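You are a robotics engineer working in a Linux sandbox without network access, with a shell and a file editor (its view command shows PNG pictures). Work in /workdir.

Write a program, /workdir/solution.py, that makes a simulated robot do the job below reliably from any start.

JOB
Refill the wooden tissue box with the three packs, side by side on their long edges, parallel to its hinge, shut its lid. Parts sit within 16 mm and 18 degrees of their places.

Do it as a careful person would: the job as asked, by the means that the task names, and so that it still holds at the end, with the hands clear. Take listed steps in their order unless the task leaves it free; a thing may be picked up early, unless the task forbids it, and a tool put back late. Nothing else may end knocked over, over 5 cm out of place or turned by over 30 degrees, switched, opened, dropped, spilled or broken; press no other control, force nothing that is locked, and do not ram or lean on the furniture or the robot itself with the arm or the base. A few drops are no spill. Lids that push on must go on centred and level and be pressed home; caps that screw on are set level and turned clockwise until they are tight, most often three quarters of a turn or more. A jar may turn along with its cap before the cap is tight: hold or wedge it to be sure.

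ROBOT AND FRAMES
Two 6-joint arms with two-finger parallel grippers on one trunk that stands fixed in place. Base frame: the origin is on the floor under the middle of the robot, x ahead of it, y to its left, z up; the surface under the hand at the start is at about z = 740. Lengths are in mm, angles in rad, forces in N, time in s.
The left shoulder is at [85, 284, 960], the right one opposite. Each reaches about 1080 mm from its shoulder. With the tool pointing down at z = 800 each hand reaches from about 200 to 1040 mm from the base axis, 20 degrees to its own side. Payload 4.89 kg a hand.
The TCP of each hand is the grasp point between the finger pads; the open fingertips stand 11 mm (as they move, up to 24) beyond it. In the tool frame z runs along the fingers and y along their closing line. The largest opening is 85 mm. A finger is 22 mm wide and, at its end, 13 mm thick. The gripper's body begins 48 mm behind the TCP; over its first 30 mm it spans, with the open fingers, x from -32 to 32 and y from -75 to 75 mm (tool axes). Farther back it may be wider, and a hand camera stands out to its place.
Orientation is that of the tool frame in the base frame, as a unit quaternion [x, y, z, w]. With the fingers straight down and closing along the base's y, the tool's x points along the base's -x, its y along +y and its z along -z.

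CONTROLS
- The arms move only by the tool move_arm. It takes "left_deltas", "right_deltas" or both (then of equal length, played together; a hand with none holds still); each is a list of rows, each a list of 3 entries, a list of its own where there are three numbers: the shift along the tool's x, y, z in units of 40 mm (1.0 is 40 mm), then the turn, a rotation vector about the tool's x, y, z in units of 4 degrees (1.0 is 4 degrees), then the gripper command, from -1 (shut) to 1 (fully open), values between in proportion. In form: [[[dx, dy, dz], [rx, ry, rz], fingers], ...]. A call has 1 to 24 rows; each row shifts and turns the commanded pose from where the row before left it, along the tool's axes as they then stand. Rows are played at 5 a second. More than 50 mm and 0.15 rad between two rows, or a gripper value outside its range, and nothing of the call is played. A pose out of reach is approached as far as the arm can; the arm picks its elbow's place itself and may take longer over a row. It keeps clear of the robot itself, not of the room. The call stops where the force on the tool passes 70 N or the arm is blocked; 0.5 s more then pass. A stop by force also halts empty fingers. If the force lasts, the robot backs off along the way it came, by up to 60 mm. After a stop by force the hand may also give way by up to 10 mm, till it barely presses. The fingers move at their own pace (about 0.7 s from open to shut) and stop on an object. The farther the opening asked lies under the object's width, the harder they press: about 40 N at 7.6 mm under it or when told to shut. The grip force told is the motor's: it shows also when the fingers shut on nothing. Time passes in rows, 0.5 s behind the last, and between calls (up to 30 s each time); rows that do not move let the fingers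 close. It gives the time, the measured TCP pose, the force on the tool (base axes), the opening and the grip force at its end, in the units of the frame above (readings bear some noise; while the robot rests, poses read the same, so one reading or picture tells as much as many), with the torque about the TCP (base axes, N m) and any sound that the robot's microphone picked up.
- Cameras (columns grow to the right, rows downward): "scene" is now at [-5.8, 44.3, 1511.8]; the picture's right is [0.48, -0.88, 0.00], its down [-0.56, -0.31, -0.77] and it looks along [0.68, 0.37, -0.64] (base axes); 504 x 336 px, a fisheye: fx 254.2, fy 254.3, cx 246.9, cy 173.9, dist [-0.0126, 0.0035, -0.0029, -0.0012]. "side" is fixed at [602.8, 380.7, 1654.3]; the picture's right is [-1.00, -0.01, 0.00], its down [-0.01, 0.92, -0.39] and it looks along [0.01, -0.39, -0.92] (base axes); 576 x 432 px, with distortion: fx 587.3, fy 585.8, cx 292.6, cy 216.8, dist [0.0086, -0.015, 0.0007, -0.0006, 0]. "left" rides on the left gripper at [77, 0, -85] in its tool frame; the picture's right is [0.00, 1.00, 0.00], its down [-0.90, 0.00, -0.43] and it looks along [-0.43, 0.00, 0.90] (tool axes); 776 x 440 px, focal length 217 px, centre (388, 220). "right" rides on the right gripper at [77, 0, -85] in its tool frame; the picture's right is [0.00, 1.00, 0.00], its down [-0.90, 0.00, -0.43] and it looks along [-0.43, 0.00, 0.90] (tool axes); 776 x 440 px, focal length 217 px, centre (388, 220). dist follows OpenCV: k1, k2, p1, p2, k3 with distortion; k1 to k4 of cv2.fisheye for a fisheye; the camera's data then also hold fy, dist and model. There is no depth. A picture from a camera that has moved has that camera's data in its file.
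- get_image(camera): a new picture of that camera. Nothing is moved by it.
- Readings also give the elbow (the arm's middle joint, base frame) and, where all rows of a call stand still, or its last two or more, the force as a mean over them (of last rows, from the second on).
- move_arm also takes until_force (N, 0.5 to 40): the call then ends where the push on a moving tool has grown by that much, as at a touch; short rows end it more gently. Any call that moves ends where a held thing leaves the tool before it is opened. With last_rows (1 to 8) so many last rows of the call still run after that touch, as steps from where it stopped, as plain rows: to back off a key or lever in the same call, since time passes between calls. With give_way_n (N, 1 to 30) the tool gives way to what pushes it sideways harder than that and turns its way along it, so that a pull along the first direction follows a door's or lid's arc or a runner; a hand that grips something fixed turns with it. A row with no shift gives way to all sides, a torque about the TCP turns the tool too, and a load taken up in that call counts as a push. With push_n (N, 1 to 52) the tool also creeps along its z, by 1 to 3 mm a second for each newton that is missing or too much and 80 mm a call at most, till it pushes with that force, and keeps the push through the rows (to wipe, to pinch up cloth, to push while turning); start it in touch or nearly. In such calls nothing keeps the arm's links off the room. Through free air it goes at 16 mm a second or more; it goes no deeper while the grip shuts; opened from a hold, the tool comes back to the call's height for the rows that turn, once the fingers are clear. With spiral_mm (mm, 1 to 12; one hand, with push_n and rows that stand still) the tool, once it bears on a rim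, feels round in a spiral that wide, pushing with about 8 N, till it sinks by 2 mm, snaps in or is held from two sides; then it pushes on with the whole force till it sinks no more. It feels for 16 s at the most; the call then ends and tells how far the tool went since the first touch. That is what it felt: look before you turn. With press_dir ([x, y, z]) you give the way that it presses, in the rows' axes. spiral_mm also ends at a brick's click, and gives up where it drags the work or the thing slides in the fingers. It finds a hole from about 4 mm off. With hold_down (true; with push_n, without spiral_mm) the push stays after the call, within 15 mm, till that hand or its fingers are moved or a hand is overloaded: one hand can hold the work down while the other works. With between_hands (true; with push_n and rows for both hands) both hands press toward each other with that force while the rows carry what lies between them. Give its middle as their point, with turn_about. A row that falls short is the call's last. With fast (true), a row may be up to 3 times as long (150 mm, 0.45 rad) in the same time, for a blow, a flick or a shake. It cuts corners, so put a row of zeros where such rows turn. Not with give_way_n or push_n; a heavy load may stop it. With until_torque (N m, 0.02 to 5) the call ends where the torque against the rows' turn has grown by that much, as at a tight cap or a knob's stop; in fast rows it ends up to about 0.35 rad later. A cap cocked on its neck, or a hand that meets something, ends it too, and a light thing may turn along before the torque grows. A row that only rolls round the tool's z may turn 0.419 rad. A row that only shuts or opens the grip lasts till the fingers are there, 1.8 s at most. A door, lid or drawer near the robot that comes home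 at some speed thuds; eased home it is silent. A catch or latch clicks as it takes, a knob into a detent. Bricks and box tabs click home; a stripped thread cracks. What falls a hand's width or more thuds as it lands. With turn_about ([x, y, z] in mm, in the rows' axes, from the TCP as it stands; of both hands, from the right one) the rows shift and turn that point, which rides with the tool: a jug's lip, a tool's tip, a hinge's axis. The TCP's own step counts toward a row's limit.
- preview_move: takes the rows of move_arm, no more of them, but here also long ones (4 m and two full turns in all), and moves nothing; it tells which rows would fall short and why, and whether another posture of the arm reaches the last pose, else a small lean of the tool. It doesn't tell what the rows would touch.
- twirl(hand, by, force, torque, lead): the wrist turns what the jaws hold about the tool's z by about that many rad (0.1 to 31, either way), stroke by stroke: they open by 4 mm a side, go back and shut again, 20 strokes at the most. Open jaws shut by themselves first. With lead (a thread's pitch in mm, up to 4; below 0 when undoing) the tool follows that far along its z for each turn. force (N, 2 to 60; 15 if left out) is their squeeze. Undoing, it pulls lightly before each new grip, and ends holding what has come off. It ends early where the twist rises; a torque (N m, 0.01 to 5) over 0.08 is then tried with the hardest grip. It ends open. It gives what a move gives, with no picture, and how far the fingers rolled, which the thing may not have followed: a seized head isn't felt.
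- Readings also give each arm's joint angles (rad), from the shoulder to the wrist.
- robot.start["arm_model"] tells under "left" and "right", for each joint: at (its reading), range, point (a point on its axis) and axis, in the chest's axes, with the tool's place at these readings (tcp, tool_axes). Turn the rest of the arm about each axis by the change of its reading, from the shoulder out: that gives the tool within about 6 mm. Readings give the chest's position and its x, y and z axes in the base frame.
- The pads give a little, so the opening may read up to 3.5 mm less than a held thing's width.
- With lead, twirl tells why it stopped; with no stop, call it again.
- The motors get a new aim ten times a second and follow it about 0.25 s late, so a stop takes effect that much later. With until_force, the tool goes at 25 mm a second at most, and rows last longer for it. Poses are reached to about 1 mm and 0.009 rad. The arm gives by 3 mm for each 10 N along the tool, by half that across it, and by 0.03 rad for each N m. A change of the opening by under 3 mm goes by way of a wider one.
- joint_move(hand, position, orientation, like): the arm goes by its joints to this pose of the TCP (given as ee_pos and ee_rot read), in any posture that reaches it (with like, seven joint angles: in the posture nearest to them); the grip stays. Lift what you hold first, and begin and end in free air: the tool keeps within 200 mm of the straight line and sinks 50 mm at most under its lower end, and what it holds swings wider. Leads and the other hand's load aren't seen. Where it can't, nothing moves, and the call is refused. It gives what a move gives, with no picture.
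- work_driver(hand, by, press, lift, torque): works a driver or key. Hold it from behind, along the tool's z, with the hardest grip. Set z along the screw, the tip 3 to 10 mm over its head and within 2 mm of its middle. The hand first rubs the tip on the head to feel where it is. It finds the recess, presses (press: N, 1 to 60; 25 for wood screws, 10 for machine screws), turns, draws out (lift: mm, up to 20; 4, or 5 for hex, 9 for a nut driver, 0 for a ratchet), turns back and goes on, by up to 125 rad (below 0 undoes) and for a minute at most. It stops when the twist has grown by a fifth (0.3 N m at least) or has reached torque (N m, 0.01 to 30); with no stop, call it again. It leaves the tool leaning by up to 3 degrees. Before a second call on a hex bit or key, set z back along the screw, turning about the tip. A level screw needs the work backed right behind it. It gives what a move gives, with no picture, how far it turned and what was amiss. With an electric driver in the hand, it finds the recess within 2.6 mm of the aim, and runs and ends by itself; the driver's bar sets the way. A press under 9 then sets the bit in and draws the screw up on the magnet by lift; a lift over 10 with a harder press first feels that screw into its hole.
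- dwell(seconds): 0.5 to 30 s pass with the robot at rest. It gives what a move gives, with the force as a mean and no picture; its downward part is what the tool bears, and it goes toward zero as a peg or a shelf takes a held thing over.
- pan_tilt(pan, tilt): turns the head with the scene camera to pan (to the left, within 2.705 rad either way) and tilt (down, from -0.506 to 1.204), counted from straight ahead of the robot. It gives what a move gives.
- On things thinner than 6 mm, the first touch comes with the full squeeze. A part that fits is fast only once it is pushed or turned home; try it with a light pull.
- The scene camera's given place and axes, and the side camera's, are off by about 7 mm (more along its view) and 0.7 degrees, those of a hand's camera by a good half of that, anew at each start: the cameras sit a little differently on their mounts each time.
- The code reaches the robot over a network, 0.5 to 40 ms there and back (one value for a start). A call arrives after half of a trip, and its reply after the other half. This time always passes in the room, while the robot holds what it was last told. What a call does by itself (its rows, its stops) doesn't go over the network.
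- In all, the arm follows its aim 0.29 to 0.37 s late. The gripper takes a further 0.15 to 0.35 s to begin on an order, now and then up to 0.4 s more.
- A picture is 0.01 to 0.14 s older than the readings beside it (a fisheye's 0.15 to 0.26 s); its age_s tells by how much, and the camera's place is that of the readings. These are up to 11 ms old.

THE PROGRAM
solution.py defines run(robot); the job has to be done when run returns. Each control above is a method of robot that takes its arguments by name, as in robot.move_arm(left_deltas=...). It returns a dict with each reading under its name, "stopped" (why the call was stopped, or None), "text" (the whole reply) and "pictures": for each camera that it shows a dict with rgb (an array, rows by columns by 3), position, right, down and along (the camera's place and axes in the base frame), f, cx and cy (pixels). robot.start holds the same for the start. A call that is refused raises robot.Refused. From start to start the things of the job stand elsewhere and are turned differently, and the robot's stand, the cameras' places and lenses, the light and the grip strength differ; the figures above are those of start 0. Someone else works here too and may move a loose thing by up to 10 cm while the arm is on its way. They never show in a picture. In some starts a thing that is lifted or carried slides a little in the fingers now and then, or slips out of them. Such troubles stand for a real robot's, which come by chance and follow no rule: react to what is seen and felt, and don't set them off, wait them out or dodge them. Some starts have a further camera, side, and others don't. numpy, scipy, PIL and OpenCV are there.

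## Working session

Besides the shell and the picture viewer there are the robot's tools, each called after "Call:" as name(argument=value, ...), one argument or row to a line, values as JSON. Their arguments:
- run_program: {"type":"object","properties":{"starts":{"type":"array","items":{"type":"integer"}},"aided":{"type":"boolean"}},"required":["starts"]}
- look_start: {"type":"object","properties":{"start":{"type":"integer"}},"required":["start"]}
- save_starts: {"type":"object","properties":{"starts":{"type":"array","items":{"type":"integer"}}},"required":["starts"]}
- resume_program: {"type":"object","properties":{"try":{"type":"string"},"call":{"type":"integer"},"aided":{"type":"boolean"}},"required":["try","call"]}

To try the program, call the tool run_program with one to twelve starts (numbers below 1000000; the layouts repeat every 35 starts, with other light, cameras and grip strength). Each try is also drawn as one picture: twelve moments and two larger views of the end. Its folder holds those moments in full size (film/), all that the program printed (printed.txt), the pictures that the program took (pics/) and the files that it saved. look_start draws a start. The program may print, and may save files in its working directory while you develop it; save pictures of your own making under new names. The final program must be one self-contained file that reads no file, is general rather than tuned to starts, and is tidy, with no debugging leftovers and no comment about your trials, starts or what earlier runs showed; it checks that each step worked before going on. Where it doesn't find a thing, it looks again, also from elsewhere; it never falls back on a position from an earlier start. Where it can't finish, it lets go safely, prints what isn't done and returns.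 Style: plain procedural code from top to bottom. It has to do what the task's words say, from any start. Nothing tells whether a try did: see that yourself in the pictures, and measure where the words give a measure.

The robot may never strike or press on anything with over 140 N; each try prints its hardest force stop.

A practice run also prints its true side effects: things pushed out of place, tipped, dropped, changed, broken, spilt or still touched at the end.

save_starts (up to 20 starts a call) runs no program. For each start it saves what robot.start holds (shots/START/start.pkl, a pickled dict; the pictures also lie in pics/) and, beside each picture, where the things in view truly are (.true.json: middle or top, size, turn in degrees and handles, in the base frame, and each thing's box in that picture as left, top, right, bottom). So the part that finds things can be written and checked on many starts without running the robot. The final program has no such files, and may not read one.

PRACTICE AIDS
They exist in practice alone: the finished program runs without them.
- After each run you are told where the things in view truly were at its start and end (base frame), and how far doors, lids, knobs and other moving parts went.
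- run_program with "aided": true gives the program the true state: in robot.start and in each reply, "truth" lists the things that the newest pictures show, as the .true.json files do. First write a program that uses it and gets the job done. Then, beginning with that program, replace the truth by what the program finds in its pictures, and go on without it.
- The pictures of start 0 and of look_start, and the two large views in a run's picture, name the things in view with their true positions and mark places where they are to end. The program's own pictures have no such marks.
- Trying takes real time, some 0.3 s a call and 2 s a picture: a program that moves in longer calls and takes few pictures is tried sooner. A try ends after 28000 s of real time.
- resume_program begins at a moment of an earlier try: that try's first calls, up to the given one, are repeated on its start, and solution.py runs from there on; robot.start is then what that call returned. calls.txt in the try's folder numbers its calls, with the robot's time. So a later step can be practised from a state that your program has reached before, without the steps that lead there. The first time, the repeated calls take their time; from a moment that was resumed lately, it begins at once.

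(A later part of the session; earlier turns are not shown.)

```bash
cd /workdir && cat src/see.py
```

```text
# ---------------------------------------------------------------- pictures

def apply(pose, points):
    return points @ pose[..., :3, :3].swapaxes(-1, -2) + pose[..., None, :3, 3]


def project(lens, points):
    """Pixels of the points, for any number of 3x4 projections."""
    local = lens.astype(np.float32) @ np.vstack([points.T, np.ones(len(points))]).astype(np.float32)
    return (local[..., :2, :] / np.maximum(local[..., 2:, :], 1e-3)).swapaxes(-1, -2)


def sample(image, pixels, method=cv2.INTER_LINEAR):
    rows = np.ascontiguousarray(pixels.reshape(-1, *pixels.shape[-2:]))
    return cv2.remap(image, rows, None, method).reshape(pixels.shape[:-1] + image.shape[2:])


def first_hit(origins, rays, blocks):
    """At what multiple of each ray from its origin the first block is met."""
    nearest = np.full(rays.shape[:-1], np.inf, np.float32)
    for inverse in map(np.linalg.inv, blocks):
        start = apply(inverse, origins).astype(np.float32)
        slowness = 1 / (rays @ inverse[:3, :3].T + 1e-9).astype(np.float32)
        middle, half = np.moveaxis(-start * slowness, -1, 0), np.moveaxis(np.abs(slowness), -1, 0)
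        enter, leave = np.maximum.reduce(list(middle - half)), np.minimum.reduce(list(middle + half))
        nearest = np.where((enter < leave) & (enter > 0), np.minimum(nearest, enter), nearest)
    return nearest


def covered(view, blocks):
    """The view, with what lies behind the blocks marked as hidden."""
    rows, columns = np.indices(view["depth"].shape) * 4
    rays = np.dstack([columns, rows, np.ones_like(rows)]) @ np.linalg.inv(view["lens"][:, :3]).T
    return {**view, "depth": np.minimum(view["depth"], first_hit(view["place"][None], rays, blocks))}


def look(hand, slack=0):
    """A picture of the hand's camera, with maps of how much each pixel looks like band, paper and wood."""
    picture = now["robot"].get_image(camera=hand)["pictures"][hand]
    camera = shift(*picture["position"])
    camera[:3, :3] = np.column_stack([picture["right"], picture["down"], picture["along"]])
    tool = tool_pose(hand)
    camera = tool @ now["mount"][hand] @ np.linalg.inv(tool) @ camera
    inner = np.array([[picture["f"], 0, picture["cx"] - 0.5], [0, picture["f"], picture["cy"] - 0.5], [0, 0, 1]])
    rgb = picture["rgb"].astype(np.float32)
    logs = np.log(cv2.GaussianBlur(rgb, (0, 0), 1.0) + 10)
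    light = logs.mean(2)
    plain = (np.ptp(logs, axis=2) < 0.3) & (light > np.median(light)) & (rgb.max(2) < 250)
    logs -= np.median(logs[plain], axis=0)
    red, green, blue = np.moveaxis(logs, 2, 0)
    band = np.clip((green - np.maximum(red, blue) - 0.11) / 0.05, -1, 1)
    glare = rgb[..., 0] > 0.96 * rgb[..., 0].max()
    wood = np.clip(np.minimum(green - blue - 0.13 + 0.09 * glare, red - green + 0.12) / 0.04, -1, 1)
    paper = np.clip(np.minimum(0.22 - np.ptp(logs, axis=2), logs.mean(2) + 1.0) / 0.06, -1, 0.25)
    view = dict(rgb=rgb, place=camera[:3, 3], lens=inner @ np.linalg.inv(camera)[:3], f=picture["f"], logs=logs,
                stuff=np.dstack([band, paper, wood]), blurred={},
                depth=np.full((rgb.shape[0] // 4, rgb.shape[1] // 4), 1e4, np.float32))
    return covered(view, gripper_blocks(tool, reading(hand, "opening") + slack))


def slopes(image, sigma):
    """Column and row slopes, scaled so that a step shows with its height."""
    smooth = cv2.GaussianBlur(image, (0, 0), sigma)
    return [cv2.Scharr(smooth, -1, *order, scale=np.hypot(sigma, 0.9) * 2.5 / 32) for order in ((1, 0), (0, 1))]


def blurred(view, sigma):
    """The picture's edge tensor and its maps at this blur, in pixels."""
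    level = int(np.clip(np.round(2 * np.log2(sigma)), -1, 7))
    if level not in view["blurred"]:
        across, down = slopes(view["rgb"], 2 ** (level / 2))
        tensor = np.dstack([(a * b).mean(2) for a, b in ((across, across), (across, down), (down, down))])
        view["blurred"][level] = tensor, cv2.GaussianBlur(view["stuff"], (0, 0), 2 ** (level / 2))
    return view["blurred"][level]


# ---------------------------------------------------------------- models and their fit

def pieces(lines, step):
    """Polylines cut into short pieces, as pairs of end points."""
    cuts = [np.linspace(a, b, int(np.linalg.norm(np.subtract(a, b)) / step) + 2)
            for line in lines for a, b in zip(line, line[1:])]
    return np.concatenate([np.stack([cut[:-1], cut[1:]], 1) for cut in cuts])


def edges_of(block):
    corners = itertools.combinations(itertools.product((-1, 1), repeat=3), 2)
    edges = np.array([pair for pair in corners if np.abs(np.subtract(*pair)).sum() == 2])
    return list(apply(block, edges))


def patches_of(block, counts):
    """Small patches all over the block: their middles, and their outward normals scaled by area."""
    middles, normals = [], []
    for axis, side in itertools.product(range(3), (-1, 1)):
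        ticks = [[side] if i == axis else (2 * np.arange(n) + 1) / n - 1 for i, n in enumerate(counts)]
        face = list(itertools.product(*ticks))
        area = 4 * np.prod(np.delete(sizes(block), axis)) / len(face)
        middles += face
        normals += [side * area * frame_of(block)[:3, axis]] * len(face)
    return apply(block, np.array(middles)), np.array(normals)


def pack_model(half, step=11):
    """Edges and surface of a pack with these half sizes; the band runs round its longest axis."""
    body, long = np.diag([*half, 1]), np.argmax(half)
    band = np.diag([*np.where(half == half[long], BAND, half), 1])
    lines = edges_of(body) + [edge for edge in edges_of(band) if edge[0, long] == edge[1, long]]
    middles, normals = patches_of(body, np.round(half / half[long] * 88 / step).astype(int) + (half < 20))
    return dict(edges=pieces(lines, step), middles=middles, normals=normals, solids=[body],
                stuff=np.eye(3)[np.where(np.abs(middles[:, long]) < BAND, 0, 1)])


def box_model(angle, step=11):
    """Edges and wooden surface of the box, with its lid at this angle."""
    lid, is_open = box_blocks(np.eye(4), angle)[-1], bool(angle > 50)
    body = span(-65, 65, -63.5, 63.5, -BOX_HEIGHT, FRONT_RIM)
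    lines = [edge for edge in edges_of(body) if edge[:, 2].min() < FRONT_RIM - 1]
    lines += [[(-65, -63.5, 0), (-65, 64, 0), (65, 64, 0), (65, -63.5, 0)], [(-59, 58, 0), (59, 58, 0)]]
    middles, normals = patches_of(body, (4, 4, 2))
    middles, normals = middles[normals[:, 2] == 0], normals[normals[:, 2] == 0]
    if is_open:
        lines += [[(-59, y, FRONT_RIM), (59, y, FRONT_RIM)] for y in (-63.5, INNER_FRONT)]
        lines += [[(x, 57.5, 0), (x, -63.5, 0), (x * 65 / 59, -63.5, 0)] for x in (-59, 59)]
    face, oval = -3 if is_open else 3, np.linspace(0, 2 * np.pi, 200 // step)
    on_lid = [np.column_stack([33.5 * np.cos(oval), 20.5 * np.sin(oval) - 55.1, np.full_like(oval, face)]),
              [(58, 3.4, face), (58, -LID_LENGTH, face), (-58, -LID_LENGTH, face), (-58, 3.4, face), (58, 3.4, face)]]
    lines += [apply(hinge(angle), np.array(line)) for line in on_lid + [[(-58, -LID_LENGTH, 3), (58, -LID_LENGTH, 3)]] * is_open]
    spots, outward = patches_of(lid, (4, 4, 1))
    solid = np.linalg.norm(spots - lid[:3, 3], axis=1) > 40
    middles, normals = np.vstack([middles, spots[solid]]), np.vstack([normals, outward[solid]])
    return dict(edges=pieces(lines, step), middles=middles, normals=normals / 3, solids=[body, lid],
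                stuff=np.tile([0, 0, 1], (len(middles), 1)))


def in_sight(view, poses, points, solids):
    """For each pose: the points' pixels, their rays from the camera, and weights that are zero where hidden."""
    eyes = apply(np.linalg.inv(poses), view["place"][None])
    lenses = view["lens"] @ poses
    pixels, depth = project(lenses, points), lenses[:, 2, :3] @ points.T + lenses[:, 2, 3:]
    free = first_hit(eyes, points - eyes, solids) > 0.995
    free &= (depth > 20) & (sample(view["depth"], pixels / 4, cv2.INTER_NEAREST) > depth - 3)
    return points - eyes, free


def evidence(view, model, poses, blur):
    """How well the picture bears out the model at rows of nearby poses, and the most that it could, by row."""
    leading, lenses = poses[:, 0], view["lens"] @ poses
    scale = view["f"] / np.median(np.linalg.norm(leading[:, :3, 3] - view["place"], axis=1)) * 1.15
    tensor, stuff = blurred(view, blur * scale)
    middles = model["edges"].mean(1)
    along = project(lenses[:, 0], model["edges"][:, 1]) - project(lenses[:, 0], model["edges"][:, 0])
    rays, free = in_sight(view, leading, middles, model["solids"])
    lengths = np.linalg.norm(np.cross(unit(rays), model["edges"][:, 1] - model["edges"][:, 0]), axis=-1) * free
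    x, y = np.moveaxis(unit(along), -1, 0)
    form = np.stack([y * y - 3 * x * x, -8 * x * y, x * x - 3 * y * y], -1)
    step = np.einsum("knmc,kmc->knm", sample(tensor, project(lenses, middles), cv2.INTER_CUBIC), form)
    score = np.einsum("knm,km->kn", np.log1p(np.sqrt(step.clip(0)) / 6) - 0.6, lengths)
    rays, free = in_sight(view, leading, model["middles"], model["solids"])
    areas = -(unit(rays) * model["normals"]).sum(-1).clip(None, 0) * free / 12
    score += np.einsum("knmc,kmc->kn", sample(stuff, project(lenses, model["middles"])),
                       areas[..., None] * model["stuff"])
    return score, lengths.sum(1)


def nudges(steps):
    """Poses from rows of three shifts and three turns in degrees."""
    poses = np.zeros(steps.shape[:-1] + (4, 4))
    turns = Rotation.from_rotvec(np.radians(steps[..., 3:]).reshape(-1, 3)).as_matrix()
    poses[..., :3, :3], poses[..., :3, 3], poses[..., 3, 3] = turns.reshape(*steps.shape[:-1], 3, 3), steps[..., :3], 1
    return poses


def search(score, starts, spread, blurs, count=48, stiffness=0.0):
    """Random search about each start, drawing in on its best tries. Returns the poses and their scores."""
    random, spread = np.random.default_rng(0), np.array(spread, float)
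    centres = np.zeros((len(starts), 1, 6))
    tries = random.normal(size=(len(starts), count, 6))
    for blur in blurs:
        tries[:, :1] = centres
        values = score(starts[:, None] @ nudges(tries * spread), blur) - stiffness * (tries ** 2 * (spread > 0)).sum(-1)
        best = np.take_along_axis(tries, np.argsort(-values)[:, :count // 5, None], 1)
        scatter, centres = best - centres, best.mean(1, keepdims=True)
        tries = centres + random.normal(size=(len(starts), count, count // 5)) @ scatter / np.sqrt(count // 5)
    poses = starts[:, None] @ nudges(centres * spread)
    return poses[:, 0], score(poses, blurs[-1])[:, 0]


def scorer(views, model):
    return lambda poses, blur: sum(evidence(view, model, poses, blur)[0] for view in views)


def likeliest(score, poses, blur, count):
    """The best of many poses, leaving out those much like a better one."""
    values = np.concatenate([score(poses[i:i + 1000, None], blur)[:, 0] for i in range(0, len(poses), 1000)])
    poses, chosen = poses[np.argsort(-values)], []
    while len(poses) and len(chosen) < count:
        chosen.append(poses[0])
        poses = poses[np.linalg.norm((poses - poses[0]) * [45, 45, 45, 1], axis=(1, 2)) > 18]
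    return np.array(chosen)


def spread_over(places, turns):
    poses = np.repeat(np.array(turns)[None], len(places), 0)
    poses[..., :3, 3] += places[:, None]
    return poses.reshape(-1, 4, 4)


def grid(x0, x1, y0, y1, z, step):
    return np.array(list(itertools.product(np.arange(x0, x1, step), np.arange(y0, y1, step), [z])))


def calibrate(hand):
    """Find how the camera sits on its mount, from the outline of the open gripper."""
    view, tool = look(hand), tool_pose(hand)
    eye = apply(np.linalg.inv(tool), view["place"][None])[0]
    lens = view["lens"] @ tool @ shift(*eye)
    outline = np.concatenate([OUTLINE, OUTLINE[:, ::-1] * [1, -1, 1]]) - eye
    points = np.linspace(outline[:, 0], outline[:, 1], 7)[1:-1].reshape(-1, 3)
    outward = np.tile(unit(project(lens, outline[:, 1]) - project(lens, outline[:, 0]))[:, ::-1] * [1, -1], (5, 1))
    fields = {blur: np.dstack(slopes(view["rgb"].mean(2), blur)) for blur in (1, 3)}

    def score(poses, blur):
        rise = (sample(fields[blur], project(lens @ poses, points), cv2.INTER_CUBIC) * outward).sum(-1)
        return np.arcsinh(rise / 20).sum(-1)

    start = likeliest(score, spread_over(np.mgrid[-12:13:2, -12:13:2, -16:17:2].reshape(3, -1).T, [np.eye(4)]), 3, 1)
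    poses, _ = search(score, start, [3, 3, 3, 0.3, 0.3, 0.3], [3] * 3 + [1] * 20, 200, 0.1)
    now["mount"][hand] = shift(*eye) @ np.linalg.inv(poses[0]) @ shift(*-eye)


def quality(views, model, pose):
    """The score for each millimetre of edge in sight."""
    scores, lengths = zip(*[evidence(view, model, pose[None, None], FINE) for view in views])
    return float(np.sum(scores) / (np.sum(lengths) + 60))


def box_candidates(views):
    """Poses around where the box was last seen, or else where wood surrounds a darker middle."""
    if now["box"] is not None:
        return now["box"] @ spread_over(grid(-120, 121, -120, 121, 0, 12), [turn(0, 0, a) for a in range(-40, 41, 10)])
    places = grid(500, 1200, -500, 500, TABLE + BOX_HEIGHT, 9)
    ring = [(0, 0, 0)] + [44 * turn(0, 0, a)[:3, 0] for a in range(0, 360, 30)]
    ranks = []
    for view in views:
        pixels = project(view["lens"], (places[:, None] + ring).reshape(-1, 3)).reshape(-1, len(ring), 2)
        light, wood = sample(view["logs"].mean(2), pixels), sample(view["stuff"], pixels)[:, 1:, 2]
        ranks.append(wood.mean(1) + np.minimum(light.mean(1) - light[:, 0], 0.5))
    return spread_over(places[np.argsort(-np.max(ranks, 0))[:120]], [turn(0, 0, a) for a in range(0, 360, 10)])


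def locate_box(views):
    """Update the box and its lid's angle from the views. Returns whether it was found."""
    poses, fits = box_candidates(views), []
    for angles in (0, 10, 16, 24, 32), (100, LID_OPEN, 96, 91, 86, 81):
        shortlist = likeliest(scorer(views, box_model(angles[0], 30)), poses, 5, 12)
        for angle in angles:
            score = scorer(views, box_model(angle))
            starts = likeliest(score, shortlist, 4, 3)
            if now["box"] is None and angle == 0:
                starts = np.concatenate([starts @ turn(0, 0, a) for a in range(0, 360, 90)])
            fitted, scores = search(score, starts, [5, 5, 0, 0, 0, 4], [4, 3, 2, 1.4, 1.4], 40)
            (pose,), (value,) = search(score, fitted[[np.argmax(scores)]], [1, 2, 0, 0, 0, 1], [FINE] * 5, 40)
            fits.append((value * (1 if angle in (0, LID_OPEN) else 0.93), angle, pose))
    _, angle, pose = max(fits, key=lambda fit: fit[0])
    if quality(views, box_model(angle), pose) < 0.95:
        return False
    now.update(box=pose, lid=angle)
    return True


def explained(view, blocks):
    """The view without the pixels that show these blocks."""
    return {**view, "depth": np.where(covered(view, blocks)["depth"] < view["depth"], 0, view["depth"])}


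def fit_pack(views, half, starts, leeway):
    """The best pack near the starts, as (score, quality, block). It is taken as level unless it clearly leans."""
    model = pack_model(half)
    score = scorer(views, model)
    poses, scores = search(score, starts, [4, 4, leeway, 0, 0, 5], [3, 2, 2, 1.4, 1.4, FINE], stiffness=2)
    start = poses[[np.argmax(scores)]]
    (level,), (level_score,) = search(score, start, [1, 1, leeway, 0, 0, 1], [FINE] * 5, stiffness=1)
    (leaning,), (lean_score,) = search(score, start, [3, 3, 5, 9, 7, 3], [3, 2, 2, 1.4, 1.4] + [FINE] * 7, 100)
    best, pose = max((level_score, level), (0.85 * lean_score - 20, leaning), key=lambda fit: fit[0])
    return best, quality(views, model, pose), upright(pose @ np.diag([*half, 1]))


def pack_candidates(views, half, centre, radius, floor):
    """Resting poses within the radius whose band would fall on green pixels."""
    places = grid(centre[0] - radius, centre[0] + radius, centre[1] - radius, centre[1] + radius, floor + half[2], 6)
    rise, near = (0, 8) if half[2] == PACK[0] else (half[2], 1)
    green = [sample(blurred(view, near)[1] + 1, project(view["lens"], places + [0, 0, rise])[:, None])[:, 0, 0]
             for view in views]
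    return spread_over(places[np.max(green, 0) > 0.8 / near], [turn(0, 0, a) for a in range(0, 180, 12)])


def pick_out_packs(views, options, leeway, most):
    """Take the best fitting pack out of the views again and again. Returns the total score and the blocks."""
    total, found, walls = 0, [], box_blocks(now["box"], now["lid"])[:4]
    while len(found) < most:
        fits = [fit_pack(views, half, likeliest(scorer(views, pack_model(half, 22)), poses, 3, 5), leeway)
                for half, poses in options if len(poses)]
        fits = [fit for fit in fits if fit[1] > 1.0 and gap([fit[2]], walls + found) > -5]
        if not fits:
            break
        score, _, block = max(fits, key=lambda fit: fit[0])
        total, found, views = total + score, found + [block], [explained(view, [block]) for view in views]
    return total, found


def locate_packs(views, centre, radius, floor, leeway, most):
    """Blocks of the packs near a point: on their long edges, or also flat or on end if that fits better."""
    options = [(half, pack_candidates(views, half, centre, radius, floor))
               for half in (PACK, PACK[[0, 2, 1]], PACK[[2, 1, 0]])]
    return max((pick_out_packs(views, chosen, leeway, most) for chosen in (options[:1], options)),
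               key=lambda result: result[0])[1]


def behind_box(views):
    return [covered(view, box_blocks(now["box"], now["lid"])) for view in views]


def locate_stowed(views):
    if now["lid"] > 50:
        packs = locate_packs(behind_box(views), now["box"][:2, 3], 54, now["box"][2, 3] + BOX_FLOOR, 0, 3)
        packs = [np.linalg.inv(now["box"]) @ pack for pack in packs]
        now["stowed"] = sorted((pack for pack in packs if np.abs(pack[:2, 3]).max() < 62), key=lambda pack: pack[1, 3])


def locate_loose(views, centre, radius):
    stowed = [now["box"] @ pack for pack in now["stowed"]]
    packs = locate_packs([explained(view, stowed) for view in behind_box(views)], centre, radius, TABLE + 2, 1,
                         3 - len(stowed))
    return [pack for pack in packs if np.abs((np.linalg.inv(now["box"]) @ pack)[:2, 3]).max() >= 62]


def locate_clutter(views):
    """Points of the table plane where the views do not show bare table."""
    places = grid(500, 1100, -400, 400, TABLE, 10)
    bare = np.ones(len(places), bool)
    for view in views:
        pixels = project(view["lens"], places)[:, None]
        tensor, stuff = (sample(image, pixels)[:, 0] for image in blurred(view, 2))
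        bare &= (tensor[:, 0] + tensor[:, 2] < 200) & (stuff[:, 1] > 0) & (sample(view["logs"].mean(2), pixels)[:, 0] > -0.35)
    now["clutter"] = places[~bare]


def see_box(hand, load=None):
    """Look at the box from where the hand is; an empty hand also looks at what is in it."""
    view = look(hand) if load is None else explained(look(hand), [tool_pose(hand) @ load])
    found = locate_box([view])
    if found and load is None:
        locate_stowed([view])
    return found


def see_pack(hand, pack):
    """Look at the pack and its neighbours. Returns the pack that is nearest to its last place, or None."""
    seen = locate_loose([look(hand)], pack[:2, 3], 135)
    unseen = [other for other in now["packs"] if other is not pack and gap([other], seen) > -8]
    now["packs"] = (seen + sorted(unseen, key=lambda other: -distance(other, pack)))[:3 - len(now["stowed"])]
    return min(seen, key=lambda other: distance(other, pack), default=None)


def see_load(hand, load):
    """The held pack, near where it was in the hand, as a block in the tool frame."""
    view, tool, half = look(hand, 12), tool_pose(hand), sizes(load)
    score, expected = scorer([view], pack_model(half)), tool @ frame_of(load)
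    slid = np.mgrid[-15:16:3, 0:1, -30:6:3].reshape(3, -1).T
    starts = [likeliest(score, expected @ spread_over(slid, [turn(0, a, 0) for a in turns]), 2, 2)
              for turns in ([0], [-24, -16, -8, 8, 16, 24])]
    poses, scores = search(score, np.concatenate([[expected], *starts]), [2, 1.5, 2, 3, 2, 1.5],
                           [2, 1.4, 1.4] + [FINE] * 9, 80, 2)
    return np.linalg.inv(tool) @ poses[np.argmax(scores * [1, 0.97, 0.97, 0.8, 0.8])] @ np.diag([*half, 1])
```

```bash
cd /workdir && cat src/job.py
```

```text
# ---------------------------------------------------------------- the lid

def at_lid_edge(angle, lean, opening, depth, inward=0.0):
    """Tool pose in the box frame: the front pad at the lid's front edge, its tip that deep beyond it."""
    corner = hinge(angle) @ [0, -LID_LENGTH, -3, 1]
    return (shift(*corner[:3]) @ shift(0, inward, 0) @ turn(-lean, 0, 0) @ DOWN
            @ shift(0, opening / 2, depth - tip(opening)))


def lid_tool(hand, *edge):
    """The same pose in the base frame, the hand the way round that suits its wrist."""
    flip = HALF_TURN if abs(wrist_roll(hand, now["box"] @ DOWN)) > 90 else np.eye(4)
    return within_reach(hand, now["box"] @ at_lid_edge(*edge) @ flip, pivot=5)


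def in_box(middle, bottom, lean):
    """Pack pose in the box frame, tipped toward the front about its lower front edge."""
    return shift(0, middle - PACK[1], bottom) @ turn(lean, 0, 0) @ shift(0, PACK[1], PACK[2])


def reach_at_box(hand, box, hold):
    """The spare reach over all poses in which a pack goes in; hold is the tool in the pack's frame."""
    poses = in_box(-34, 8, 0), in_box(-18, 8, 0), in_box(6, BOX_FLOOR, 12), in_box(4, -70, 9)
    return min(spare_reach(hand, box @ pose @ hold) for pose in poses)


def plain_reach(hand):
    return reach_at_box(hand, now["box"], shift(0, 0, PACK[2] - GRIP_DEPTH + tip(32)) @ DOWN)


def go_over_lid(hand):
    """Bring the open fingers over the shut lid and measure the box from there."""
    for _ in range(4):
        before = now["box"]
        travel(hand, lid_tool(hand, 0, 8, 56, -55, -7), 56)
        if not see_box(hand) and not survey():
            return False
        if distance(before, now["box"]) < 12 and before[:3, 0] @ now["box"][:3, 0] > 0.98:
            return True
    return False


def straddle_strip(hand, depth):
    """One finger goes before the lid, the other into its hole."""
    move(hand, [lid_tool(hand, 0, 8, 56, -14, -7)], 56, step=15)
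    return move(hand, [lid_tool(hand, 0, 8, 56, depth, -7)], 56, step=5, until_force=4)


def pinch_lightly(hand):
    """Hold the strip so lightly that it swivels between the pads and the box stays down. Returns the opening."""
    opening = STRIP - 1.15
    for _ in range(12):
        set_fingers(hand, opening)
        move(hand, [], opening, rest=4)
        force = reading(hand, "gripper_force")
        if 1.5 <= force <= 4.3:
            return opening
        opening += np.clip((force - 3) / 9, -0.3, 0.6)
        set_fingers(hand, 50)
    return None


def let_go(hand, opening, lift=60):
    set_fingers(hand, opening)
    move(hand, [raised(hand, tool_pose(hand), tool_pose(hand)[2, 3] + lift)], opening, step=15)


def slide_box(hand, by):
    """Slide the shut box over the table by the strip of its lid."""
    if go_over_lid(hand) and straddle_strip(hand, -1):
        move(hand, [shift(*by) @ tool_pose(hand)], STRIP + 1, step=3)
        now["box"] = shift(*by) @ now["box"]
    let_go(hand, 56)


def on_lid_arc(hand, angle):
    return lid_tool(hand, angle, 8, 41, 14, np.clip((angle - 20) * 0.15, 0, 3))


def raise_lid(hand):
    """Lift the shut lid by its strip, then push it on with the front finger."""
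    opening = pinch_lightly(hand) if go_over_lid(hand) and straddle_strip(hand, 14) else None
    if opening is None:
        return let_go(hand, 56)
    for start, end in ((0, 12), (12, 36), (36, 63)):
        way = [on_lid_arc(hand, angle) for angle in range(start + 3, end + 1, 3)]
        while way and not move(hand, way, opening, rest=0):
            way = way[1 + int(np.argmin([distance(pose, tool_pose(hand)) for pose in way])):]
        now["reply"] = now["robot"].dwell(seconds=1)
        if not -1.45 < reading(hand, "mean force")[2] < 3:
            move(hand, [on_lid_arc(hand, angle) for angle in range(end - 3, -1, -3)], opening)
            return let_go(hand, 56)
    move(hand, [lid_tool(hand, 63, 8, 20, 14, 3)], 20, rest=3)
    move(hand, [lid_tool(hand, a, (102 - a) / 5, 20, 14, 1) for a in range(66, 103, 3)], 20)
    now["lid"] = 100.0
    let_go(hand, 26, 40)


def push_lid_back(hand):
    """Push the standing lid on to its stop."""
    angle = now["lid"]
    travel(hand, lid_tool(hand, angle, 0, 40, -25, -16), 40)
    if move(hand, [lid_tool(hand, angle, 0, 40, 14, -16)], 40, step=6, until_force=3):
        move(hand, [lid_tool(hand, a, 0, 40, 14, -2) for a in np.linspace(angle, LID_OPEN, 6)], 40, step=5)
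        move(hand, [lid_tool(hand, LID_OPEN, 0, 40, 14, -10)], 40, step=5)
    let_go(hand, 40, 40)


def inspect_box(hand):
    """Look down into the box. Returns whether it was seen."""
    travel(hand, lid_tool(hand, 0, 0, 60, -130, -25), 60)
    return see_box(hand) or survey()


def open_lid(hand):
    for _ in range(6):
        if now["lid"] > 99:
            return True
        if now["lid"] < 60:
            raise_lid(hand)
        else:
            push_lid_back(hand)
        inspect_box(hand)
    return now["lid"] > 99


def lower_lid(hand):
    """Draw the lid over by its top edge and let it down against the front finger."""
    angle = now["lid"]
    travel(hand, lid_tool(hand, angle, 0, 26, -25, -10), 26)
    if move(hand, [lid_tool(hand, angle, 0, 26, 16, -10)], 26, step=6, until_force=3):
        move(hand, [lid_tool(hand, a, 0, 22, 17, -10 + (angle - a) / 5) for a in np.linspace(angle, 62, 14)], 22)
        move(hand, [lid_tool(hand, 60, 0, 56, 15, 0)], 56, step=6)
        arc = [(a, np.interp(a, [10, 25, 60], [0, -6, 0]), 56, np.interp(a, [0, 20, 60], [3, 9, 14]),
                np.interp(a, [0, 16, 30], [9, 2, 1])) for a in [*range(56, 20, -4), *np.linspace(20, 0, 13)]]
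        move(hand, [lid_tool(hand, *edge) for edge in arc], 56, rest=5)
        move(hand, [now["box"] @ shift(0, -5, 0) @ np.linalg.inv(now["box"]) @ tool_pose(hand)], 56, step=2)
        now["lid"] = 0.0
    let_go(hand, 56)


def shut_lid(hand):
    for _ in range(3):
        if now["lid"] > 60:
            lower_lid(hand)
        if inspect_box(hand) and now["lid"] < 3:
            return True
    return False


# ---------------------------------------------------------------- the packs

def grasp_on(pack, offset, pitch, roll, depth):
    """Tool pose that grips the pack across its y, from above."""
    half = sizes(pack)
    back = tip(2 * half[1]) - depth + 8 * abs(np.sin(np.radians(pitch)))
    return frame_of(pack) @ shift(offset, 0, half[2]) @ turn(roll, 0, 0) @ turn(0, pitch, 0) @ shift(0, 0, back) @ DOWN


def best_turn(hand, pack_pose, hold):
    """The pack looks alike after a half turn: the hold, of these two, that suits the arm at this pose."""
    def trouble(option):
        tool = pack_pose @ option
        return abs(wrist_roll(hand, tool)) / 10 + 100 * (abs(wrist_roll(hand, tool)) > 160) \
            + 20 * max(0, -reach_at_box(hand, now["box"], option))
    return min((hold, HALF_TURN @ hold), key=trouble)


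def plan_grasp(hand, pack, for_box):
    """The cheapest clear grasp as (cost, tool, opening), or None. For the box it must also allow stowing."""
    others = obstacles(without=pack)
    width = 2 * sizes(pack)[1]
    options = sorted((abs(offset) / 8 + abs(pitch) / 4 + abs(roll) / 3, offset, pitch, roll) for offset, pitch, roll
                     in itertools.product((0, -15, 15, -30, 30), range(-30, 31, 6), range(-24, 25, 6)))
    best = None
    for cost, offset, pitch, roll in options:
        if best and cost >= best[0]:
            break
        tool = grasp_on(pack, offset, pitch, roll, GRIP_DEPTH + abs(roll) / 4)
        if spare_reach(hand, shift(0, 0, 20) @ tool) < 0:
            continue
        if for_box:
            hold = np.linalg.inv(frame_of(pack)) @ grasp_on(pack, offset, pitch, 0, GRIP_DEPTH)
            if abs(pitch) > 18 or abs(roll) > 6 or max(reach_at_box(hand, now["box"], h) for h in (hold, HALF_TURN @ hold)) < -4:
                continue
        for flip, extra in itertools.product((np.eye(4), HALF_TURN), (28, 18, 10)):
            opening = min(85, width + extra)
            wrist = abs(wrist_roll(hand, tool @ flip))
            room = min(gap(gripper_blocks(pose @ flip, opening), others) for pose in (tool, raised(hand, tool, 890)))
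            total = cost + wrist / 60 + (28 - extra) / 6 + 4 * max(0, 4 - room)
            if wrist < 160 and room > -6 and (best is None or total < best[0]):
                best = total, tool @ flip, opening
    return best


def holding(hand, width):
    return abs(reading(hand, "opening") - width) < 5 and reading(hand, "gripper_force") > 8


def pick(hand, pack, for_box):
    """Grip the pack and lift it. Returns it as a block in the tool frame, or None."""
    seen = False
    for _ in range(5):
        plan = plan_grasp(hand, pack, for_box)
        if plan is None:
            return None
        _, tool, opening = plan
        above = within_reach(hand, tool @ shift(0, 0, -65))
        if seen and distance(above, tool_pose(hand)) < 25 and above[:3, 1] @ tool_pose(hand)[:3, 1] > 0.97:
            break
        travel(hand, above, opening)
        pack, seen = see_pack(hand, pack), True
        if pack is None:
            return None
    else:
        return None
    width = 2 * sizes(pack)[1]
    move(hand, [tool @ shift(0, 0, -32)], opening, step=15)
    if move(hand, [tool], opening, step=5, until_force=5):
        set_fingers(hand, width - 7)
        if holding(hand, width):
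            now["packs"] = [other for other in now["packs"] if other is not pack]
            load = np.linalg.inv(tool_pose(hand)) @ pack
            move(hand, [raised(hand, tool_pose(hand), tool[2, 3] + 95)], width - 7, step=20)
            return see_load(hand, load) if holding(hand, width) else None
    let_go(hand, opening)
    return None


def lowest(pack_pose, hold, others):
    """The tool pose with the pack sunk from there until the fingers come near something or it meets the floor."""
    while (pack_pose @ [0, -PACK[1], -PACK[2], 1])[2] > BOX_FLOOR - 2 \
            and gap(gripper_blocks(shift(0, 0, -1) @ pack_pose @ hold, 38), others) > 1.5:
        pack_pose = shift(0, 0, -1) @ pack_pose
    return pack_pose @ hold


def stow(hand, load):
    """Put the held pack in at the front and move it toward the hinge, as far as its turn asks."""
    count = len(now["stowed"])
    free_to = min([(pack @ [0, 0, 0, 1])[1] - np.abs(pack[1, :3]).sum() for pack in now["stowed"]], default=20)
    entry = (INNER_FRONT + free_to) / 2
    for _ in range(5):
        before = now["box"]
        hold = best_turn(hand, now["box"], np.linalg.inv(frame_of(load)))
        travel(hand, within_reach(hand, now["box"] @ in_box(entry, 20, 0) @ hold, 60), 25, load)
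        if not holding(hand, 32):
            return False
        load = see_load(hand, load)
        if not see_box(hand, load):
            find_box(hand, load)
        if distance(before, now["box"]) > 12 or before[:3, 0] @ now["box"][:3, 0] < 0.98:
            continue
        hold = best_turn(hand, now["box"], np.linalg.inv(frame_of(load)))
        others = box_blocks(np.eye(4), now["lid"])[:4] + now["stowed"]
        move(hand, [now["box"] @ in_box(entry, 8, 0) @ hold], 25, step=10)
        inside = lowest(in_box(entry, -30, 0), hold, others) if count else in_box(entry, -30, 0) @ hold
        if move(hand, [now["box"] @ inside], 25, step=5, until_force=4) or distance(
                tool_pose(hand), now["box"] @ inside) < 6:
            break
        move(hand, [raised(hand, tool_pose(hand), now["box"][2, 3] + 100)], 25, step=15)
    else:
        return False
    if count == 0:
        move(hand, [now["box"] @ in_box(6, -62, 12) @ hold], 25, step=8)
        move(hand, [now["box"] @ lowest(in_box(6, -62, 12), hold, others)], 25, step=4, until_force=3)
    elif count == 1:
        pushed = others[:4] + [in_box(20, BOX_FLOOR, 0) @ np.diag([*PACK * [1, 2, 1], 1])]
        way = [lowest(in_box(middle, -40, lean), hold, pushed) for middle, lean in ((-24, 3), (-12, 7), (4, 9))]
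        move(hand, [now["box"] @ pose for pose in way], 25, step=4, until_force=6)
    let_go(hand, 42, 70)
    return True


def set_down(hand, load, target):
    """Stand the held pack on the table at the target pose."""
    hold = np.linalg.inv(frame_of(load))
    tool = min((target @ hold, target @ HALF_TURN @ hold),
               key=lambda t: abs(wrist_roll(hand, t)) / 10 + 50 * (abs(wrist_roll(hand, t)) > 160)
               + max(0, 20 - spare_reach(hand, t)))
    width = 2 * sizes(load)[1]
    travel(hand, within_reach(hand, shift(0, 0, 95) @ tool), width - 7, load)
    move(hand, [shift(0, 0, 25) @ tool], width - 7, step=15)
    move(hand, [shift(0, 0, -8) @ tool], width - 7, step=4, until_force=3)
    now["packs"].append(tool_pose(hand) @ load)
    let_go(hand, min(85, width + 22))


def free_spot():
    spots = [shift(x, y, TABLE + PACK[2]) @ turn(0, 0, yaw) for x in range(700, 820, 20) for y in range(-150, 200, 20) for yaw in (0, 90)]
    block = np.diag([*PACK + [15, 45, 0], 1])
    free = [s for s in spots if gap([s @ block], obstacles() + now.get("tray", [])) > 10]
    return min(free, key=lambda s: np.hypot(s[0, 3] - 720, s[1, 3]))


def use(hand):
    other, = set(SIDE) - {hand}
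    if abs(tool_pose(other)[1, 3]) < 480:
        park(other)


def refill(hand):
    for _ in range(12):
        if len(now["stowed"]) == 3:
            return True
        if now["lid"] <= 99:
            use(hand)
        if not open_lid(hand):
            return False
        if not now["packs"]:
            survey()
        plans = [(plan[0] + 30 * (not for_box) + 2 * (h != hand), i, h, for_box) for i, pack in enumerate(now["packs"])
                 for h in SIDE for for_box in (True, False) if (plan := plan_grasp(h, pack, for_box))]
        if not plans:
            print("no plan")
            return False
        _, i, h, for_box = min(plans)
        print("plan", min(plans))
        use(h)
        load = pick(h, now["packs"][i], for_box)
        if load is not None and for_box and stow(h, load):
            inspect_box(h)
        elif load is not None and holding(h, 32):
            set_down(h, load, free_spot())
        else:
            let_go(h, 60)
            survey()
    return len(now["stowed"]) == 3


def park(hand):
    travel(hand, shift(520, 520 * SIDE[hand], 1030) @ DOWN, 85)


def run(robot):
    now.update(robot=robot, reply=robot.start, box=None, lid=0.0, packs=[], stowed=[], mount={})
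    for hand in SIDE:
        calibrate(hand)
    if not survey():
        return print("Not done: the tissue box was not found.")
    hand = max(SIDE, key=lambda h: plain_reach(h) + 30 * (h == "right"))
    park(*set(SIDE) - {hand})
    pull = np.array([*unit([60, 420 * SIDE[hand]] - now["box"][:2, 3]), 0]) * max(0, -plain_reach(hand))
    if pull.any():
        slide_box(hand, pull)
    refill(hand)
    use(hand)
    shut_lid(hand)
    park(hand)
```

```bash
cd /workdir && cat src/stub.py src/dev.py; cat lg.sh; cat off.py; cat t3.py
```

```text
import pickle
def true_things(things):
    box=None;lid=None;packs=[]
    for t in things:
        if t['name']=='wooden tissue box': box=shift(*t['centre'][:2],832)@turn(0,0,t['yaw'])
        if t['name']=='blue stock tray': now['tray']=[shift(*t['centre'])@turn(0,0,t['yaw'])@np.diag([70,105,30,1])]
        if t['name']=='tissue box lid': lid=t['now']
        if t['name']=='tissue pack': packs.append(shift(*t['centre'])@turn(0,0,t['yaw'])@np.diag([*np.array(t['size'])/2,1]))
    return box,lid,packs
def snap(hand,tag,load=None):
    r=now['robot'].get_image(camera=hand)
    now['n']=now.get('n',0)+1
    pickle.dump(dict(pic=r['pictures'][hand],truth=r['truth'],hand=hand,tool=tool_pose(hand),opening=reading(hand,'opening'),tag=tag,load=load),open(f'v{now["n"]:03d}_{tag}.pkl','wb'))
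    return true_things(r['truth'])
def calibrate(hand): snap(hand,'cal')
def setbox(box,lid,packs):
    if box is None: return False
    now['box']=box
    if lid is not None: now['lid']=lid
    now['stowed']=[np.linalg.inv(box)@p for p in packs if distance(p,box@shift(0,0,-50))<60 and p[2,3]<830]
    return True
def survey():
    P=[]
    for h in SIDE:
        move(h,[raised(h,tool_pose(h),1030)],85)
    for h,y in (('left',230),('right',-150)):
        travel(h,shift(780,y,1030)@DOWN,85)
    for h in SIDE:
        b,l,ps=snap(h,'survey');setbox(b,l,ps)
        P+=[p for p in ps if all(distance(p,q)>5 for q in P)]
    now['packs']=[p for p in P if distance(p,now['box'])>90]
    now['surveyed']=1
    return True
def see_box(hand,load=None):
    st=now['stowed']
    ok=setbox(*snap(hand,'box',load))
    if load is not None: now['stowed']=st
    return ok
find_box=see_box
def see_pack(hand,pack):
    b,l,ps=snap(hand,'pack')
    ps=[p for p in ps if all(distance(p,q)>5 for q in now['packs'] if q is not pack) and distance(p,now['box'])>90]
    if not ps: return None
    p=min(ps,key=lambda p:distance(p,pack))
    if distance(p,pack)>3: print('PACK MOVED',distance(p,pack))
    now['packs']=[p if q is pack else q for q in now['packs']]
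    return p
def see_load(hand,load):
    b,l,ps=snap(hand,'load',load)
    p=min(ps,key=lambda p:distance(p,tool_pose(hand)));c=(np.linalg.inv(tool_pose(hand))@p)[:3,3]
    if np.linalg.norm(c-load[:3,3])>3: print('   load',np.round(c,1),'was',np.round(load[:3,3],1))
    L=load.copy();L[:3,3]=c
    if abs(c[1])<1.5 and reading(hand,'opening')<32.6:
        ax=load[:3,0].copy();ax[1]=0;ax=unit(ax);up=np.cross(ax,[0,1,0])
        if up[2]>0: ax,up=-ax,-up
        L[:3,:3]=np.column_stack([ax,[0,1,0],up])*sizes(load)
    return L


def _brief(things):
    out='';box=None
    for t in things:
        if t['name']=='wooden tissue box':
            out+=f" box({t['centre'][0]:.0f},{t['centre'][1]:.0f},{t['centre'][2]:.0f},{t['yaw']:.0f},t{t['tilt']})";box=shift(*t['centre'][:2],832)@turn(0,0,t['yaw']);yaw=t['yaw']
        if t['name']=='tissue box lid': out+=f" lid {t['now']}"
    for t in things:
        if t['name']=='tissue pack':
            c=None if box is None else (np.linalg.inv(box)@[*t['centre'],1])[:3]
            if c is not None and max(abs(c[:2]))<70: out+=f" in({c[0]:.0f},{c[1]:.0f},{t['centre'][2]:.0f},{(t['yaw']-yaw+90)%180-90:.0f},t{t['tilt']})"
            else: out+=f" p({t['centre'][0]:.0f},{t['centre'][1]:.0f},{t['centre'][2]:.0f},{t['yaw']:.0f},t{t['tilt']})"
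    return out
_move=move
def move(hand,goals,opening,*a,**k):
    import sys
    ok=_move(hand,goals,opening,*a,**k)
    r=now['reply'];p=tool_pose(hand)
    f=sys._getframe(1);name=f.f_code.co_name
    if name in('travel','set_fingers','let_go'): name=f.f_back.f_code.co_name+'.'+name
    err=distance(p,goals[-1]) if len(goals) else 0
    with open('log.txt','a') as fh: print(f"{r['time']:6.1f} {hand[0]} {name:24s} {np.round(p[:3,3]).astype(int)} e{err:.1f} o{reading(hand,'opening')}/{reading(hand,'gripper_force')} F{np.linalg.norm(reading(hand,'contact_force')):.1f}"+_brief(r.get('truth',[])),'' if ok else 'STOP '+r['stopped'][11:70],r.get('heard',''),file=fh)
    return ok
_print=print
def print(*a,**k):
    if 'file' in k: return _print(*a,**k)
    _print(*a)
    with open('log.txt','a') as fh: _print(*a,file=fh)
#!/bin/bash
# lg.sh dir [from to] ; drops outside packs unless P=1
if [ -n "$P" ]; then X='s/xxx//'; else X='s/ p([^)]*)//g'; fi
sed "$X; s/  */ /g; s/,t0//g; s/(right hand): //; s/(left hand): //; s/np.float64//g" runs/$1/log.txt | awk -v a=${2:-0} -v b=${3:-99999} '{if($1+0>0) t=$1+0} t>=a && t<=b' | cut -c1-${W:-170}
"""offline harness"""
import pickle,glob,time,sys,json
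exec(open('/workdir/src/core.py').read()+open('/workdir/src/see.py').read())
np.set_printoptions(suppress=True,linewidth=200,precision=1)
class Fake:
    pics={}
    def get_image(self,camera): return {'pictures':self.pics}
now.update(robot=Fake(),reply={},box=None,lid=0.,packs=[],stowed=[],mount={h:np.eye(4) for h in SIDE})
def feed(d):
    h=d['hand'];Fake.pics[h]=d['pic']
    now['reply'].update({h+'_ee_pos':d['tool'][:3,3],h+'_ee_rot':Rotation.from_matrix(d['tool'][:3,:3]).as_quat(),h+'_opening':d['opening']})
    return h
def shot(k):
    d=pickle.load(open(f'/workdir/shots/{k}/start.pkl','rb'));Fake.pics=d['pictures'];now['reply']=d
    now.update(box=None,lid=0.,packs=[],stowed=[],mount={h:np.eye(4) for h in SIDE})
def true_things(things):
    box=None;lid=None;packs=[]
    for t in things:
        if t['name']=='wooden tissue box': box=shift(*t['centre'][:2],832)@turn(0,0,t['yaw'])
        if t['name']=='tissue box lid': lid=t['now']
        if t['name']=='tissue pack': packs.append(t)
    return box,lid,packs
def six(p): return np.r_[p[:3,3],Rotation.from_matrix(p[:3,:3]).as_rotvec(degrees=True)]
def draw(view,items,crop=None,z=2):
    im=cv2.resize(view['rgb'][...,::-1].astype(np.uint8),None,fx=z,fy=z,interpolation=cv2.INTER_CUBIC)
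    for model,pose,col in items:
        free=in_sight(view,pose[None],model['edges'].mean(1),model['solids'])[1][0]
        for e in model['edges'][free]:
            p=((project(view['lens']@pose,e)+.5)*z-.5)*16
            cv2.line(im,tuple(map(int,p[0])),tuple(map(int,(p[0]+p[1]*1.5)/2.5)),col,1,cv2.LINE_AA,4)
    return im if crop is None else im[crop[2]*z:crop[3]*z,crop[0]*z:crop[1]*z]
def tile(ims,n,name='pics/a.png'):
    ims=list(ims)
    while len(ims)%n: ims.append(ims[0]*0)
    cv2.imwrite('/workdir/'+name,np.vstack([np.hstack(ims[i:i+n]) for i in range(0,len(ims),n)]))
exec(open('off.py').read())
E={};Q=[]
_q=quality
def quality(*a):
    Q.append(_q(*a));return Q[-1]
def perr(kind,b,T,f):
    if not T: return print(f,kind,'NO TRUTH')
    t=min(T,key=lambda t:np.linalg.norm(b[:3,3]-t['centre']));F=frame_of(b)
    yaw=np.degrees(np.arctan2(F[1,0],F[0,0]));tilt=np.degrees(np.arccos(min(1,abs(F[2,2]))))
    e=np.r_[(b[:3,3]-t['centre'])@F[:3,:3],(yaw-t['yaw']+90)%180-90,tilt-min(t['tilt'],180-t['tilt'])]
    if abs(e[:3]).max()>3.5 or abs(e[3:]).max()>4: print(f,kind,e,sizes(b),t['tilt'],flush=True)
    else: E.setdefault(kind,[]).append(e)
tags=sys.argv[1].split(',')
for run in sys.argv[2:]:
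    now.update(box=None,lid=0.,stowed=[],packs=[],mount={h:np.eye(4) for h in SIDE});V=[]
    for f in sorted(glob.glob(run+'/v*.pkl'))[:60]:
        d=pickle.load(open(f,'rb'));h=feed(d);box,lid,T=true_things(d['truth']);tag=d['tag'];f=f[5:-4]
        if tag=='cal': calibrate(h);continue
        if tag not in tags:
            if box is not None: now.update(box=box,lid=now['lid'] if lid is None else lid)
            continue
        if tag=='load': perr('load',d['tool']@see_load(h,d['load']),T,f)
        if tag=='survey':
            V.append(look(h))
            if len(V)<2: T0=T;continue
            T=T+T0;views=V;V=[]
            ok=locate_box(views);locate_stowed(views);now['packs']=locate_loose(views,(830,0),450)
            if len(now['packs'])+len(now['stowed'])<3: print(f,'missing',len(now['packs']),len(now['stowed']))
            for p in now['packs']: perr('survey',p,T,f)
        if tag=='box':
            Q.clear();ok=see_box(h,d['load']);E.setdefault('qbox',[]).append(Q[0])
            if d['load'] is None and now['lid']>50:
                n=sum(np.linalg.norm(np.array(t['centre'][:2])-box[:2,3])<62 for t in T)
                if n!=len(now['stowed']): print(f,'count',n,len(now['stowed']))
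                for p in now['stowed']: perr('in',now['box']@p,T,f)
        if tag in('box','survey') and box is not None:
            e=six(np.linalg.inv(box)@now['box'])[[0,1,5]]
            if not ok or abs(e).max()>2.5 or abs(now['lid']-lid)>4: print(f,ok,e,now['lid'],lid)
            else: E.setdefault('box'+str(lid>50),[]).append(e)
        if tag=='pack':
            t=min(T,key=lambda t:np.linalg.norm(d['tool'][:3,3]-t['centre']));now['packs']=[]
            p=see_pack(h,shift(*t['centre']))
            if p is None: print(f,'pack none')
            for q in now['packs']: perr('pack' if q is p else 'other',q,T,f)
for k,e in E.items(): print(k,len(e),np.mean(e,0),np.std(e,0),np.min(e,0),np.max(e,0))
```

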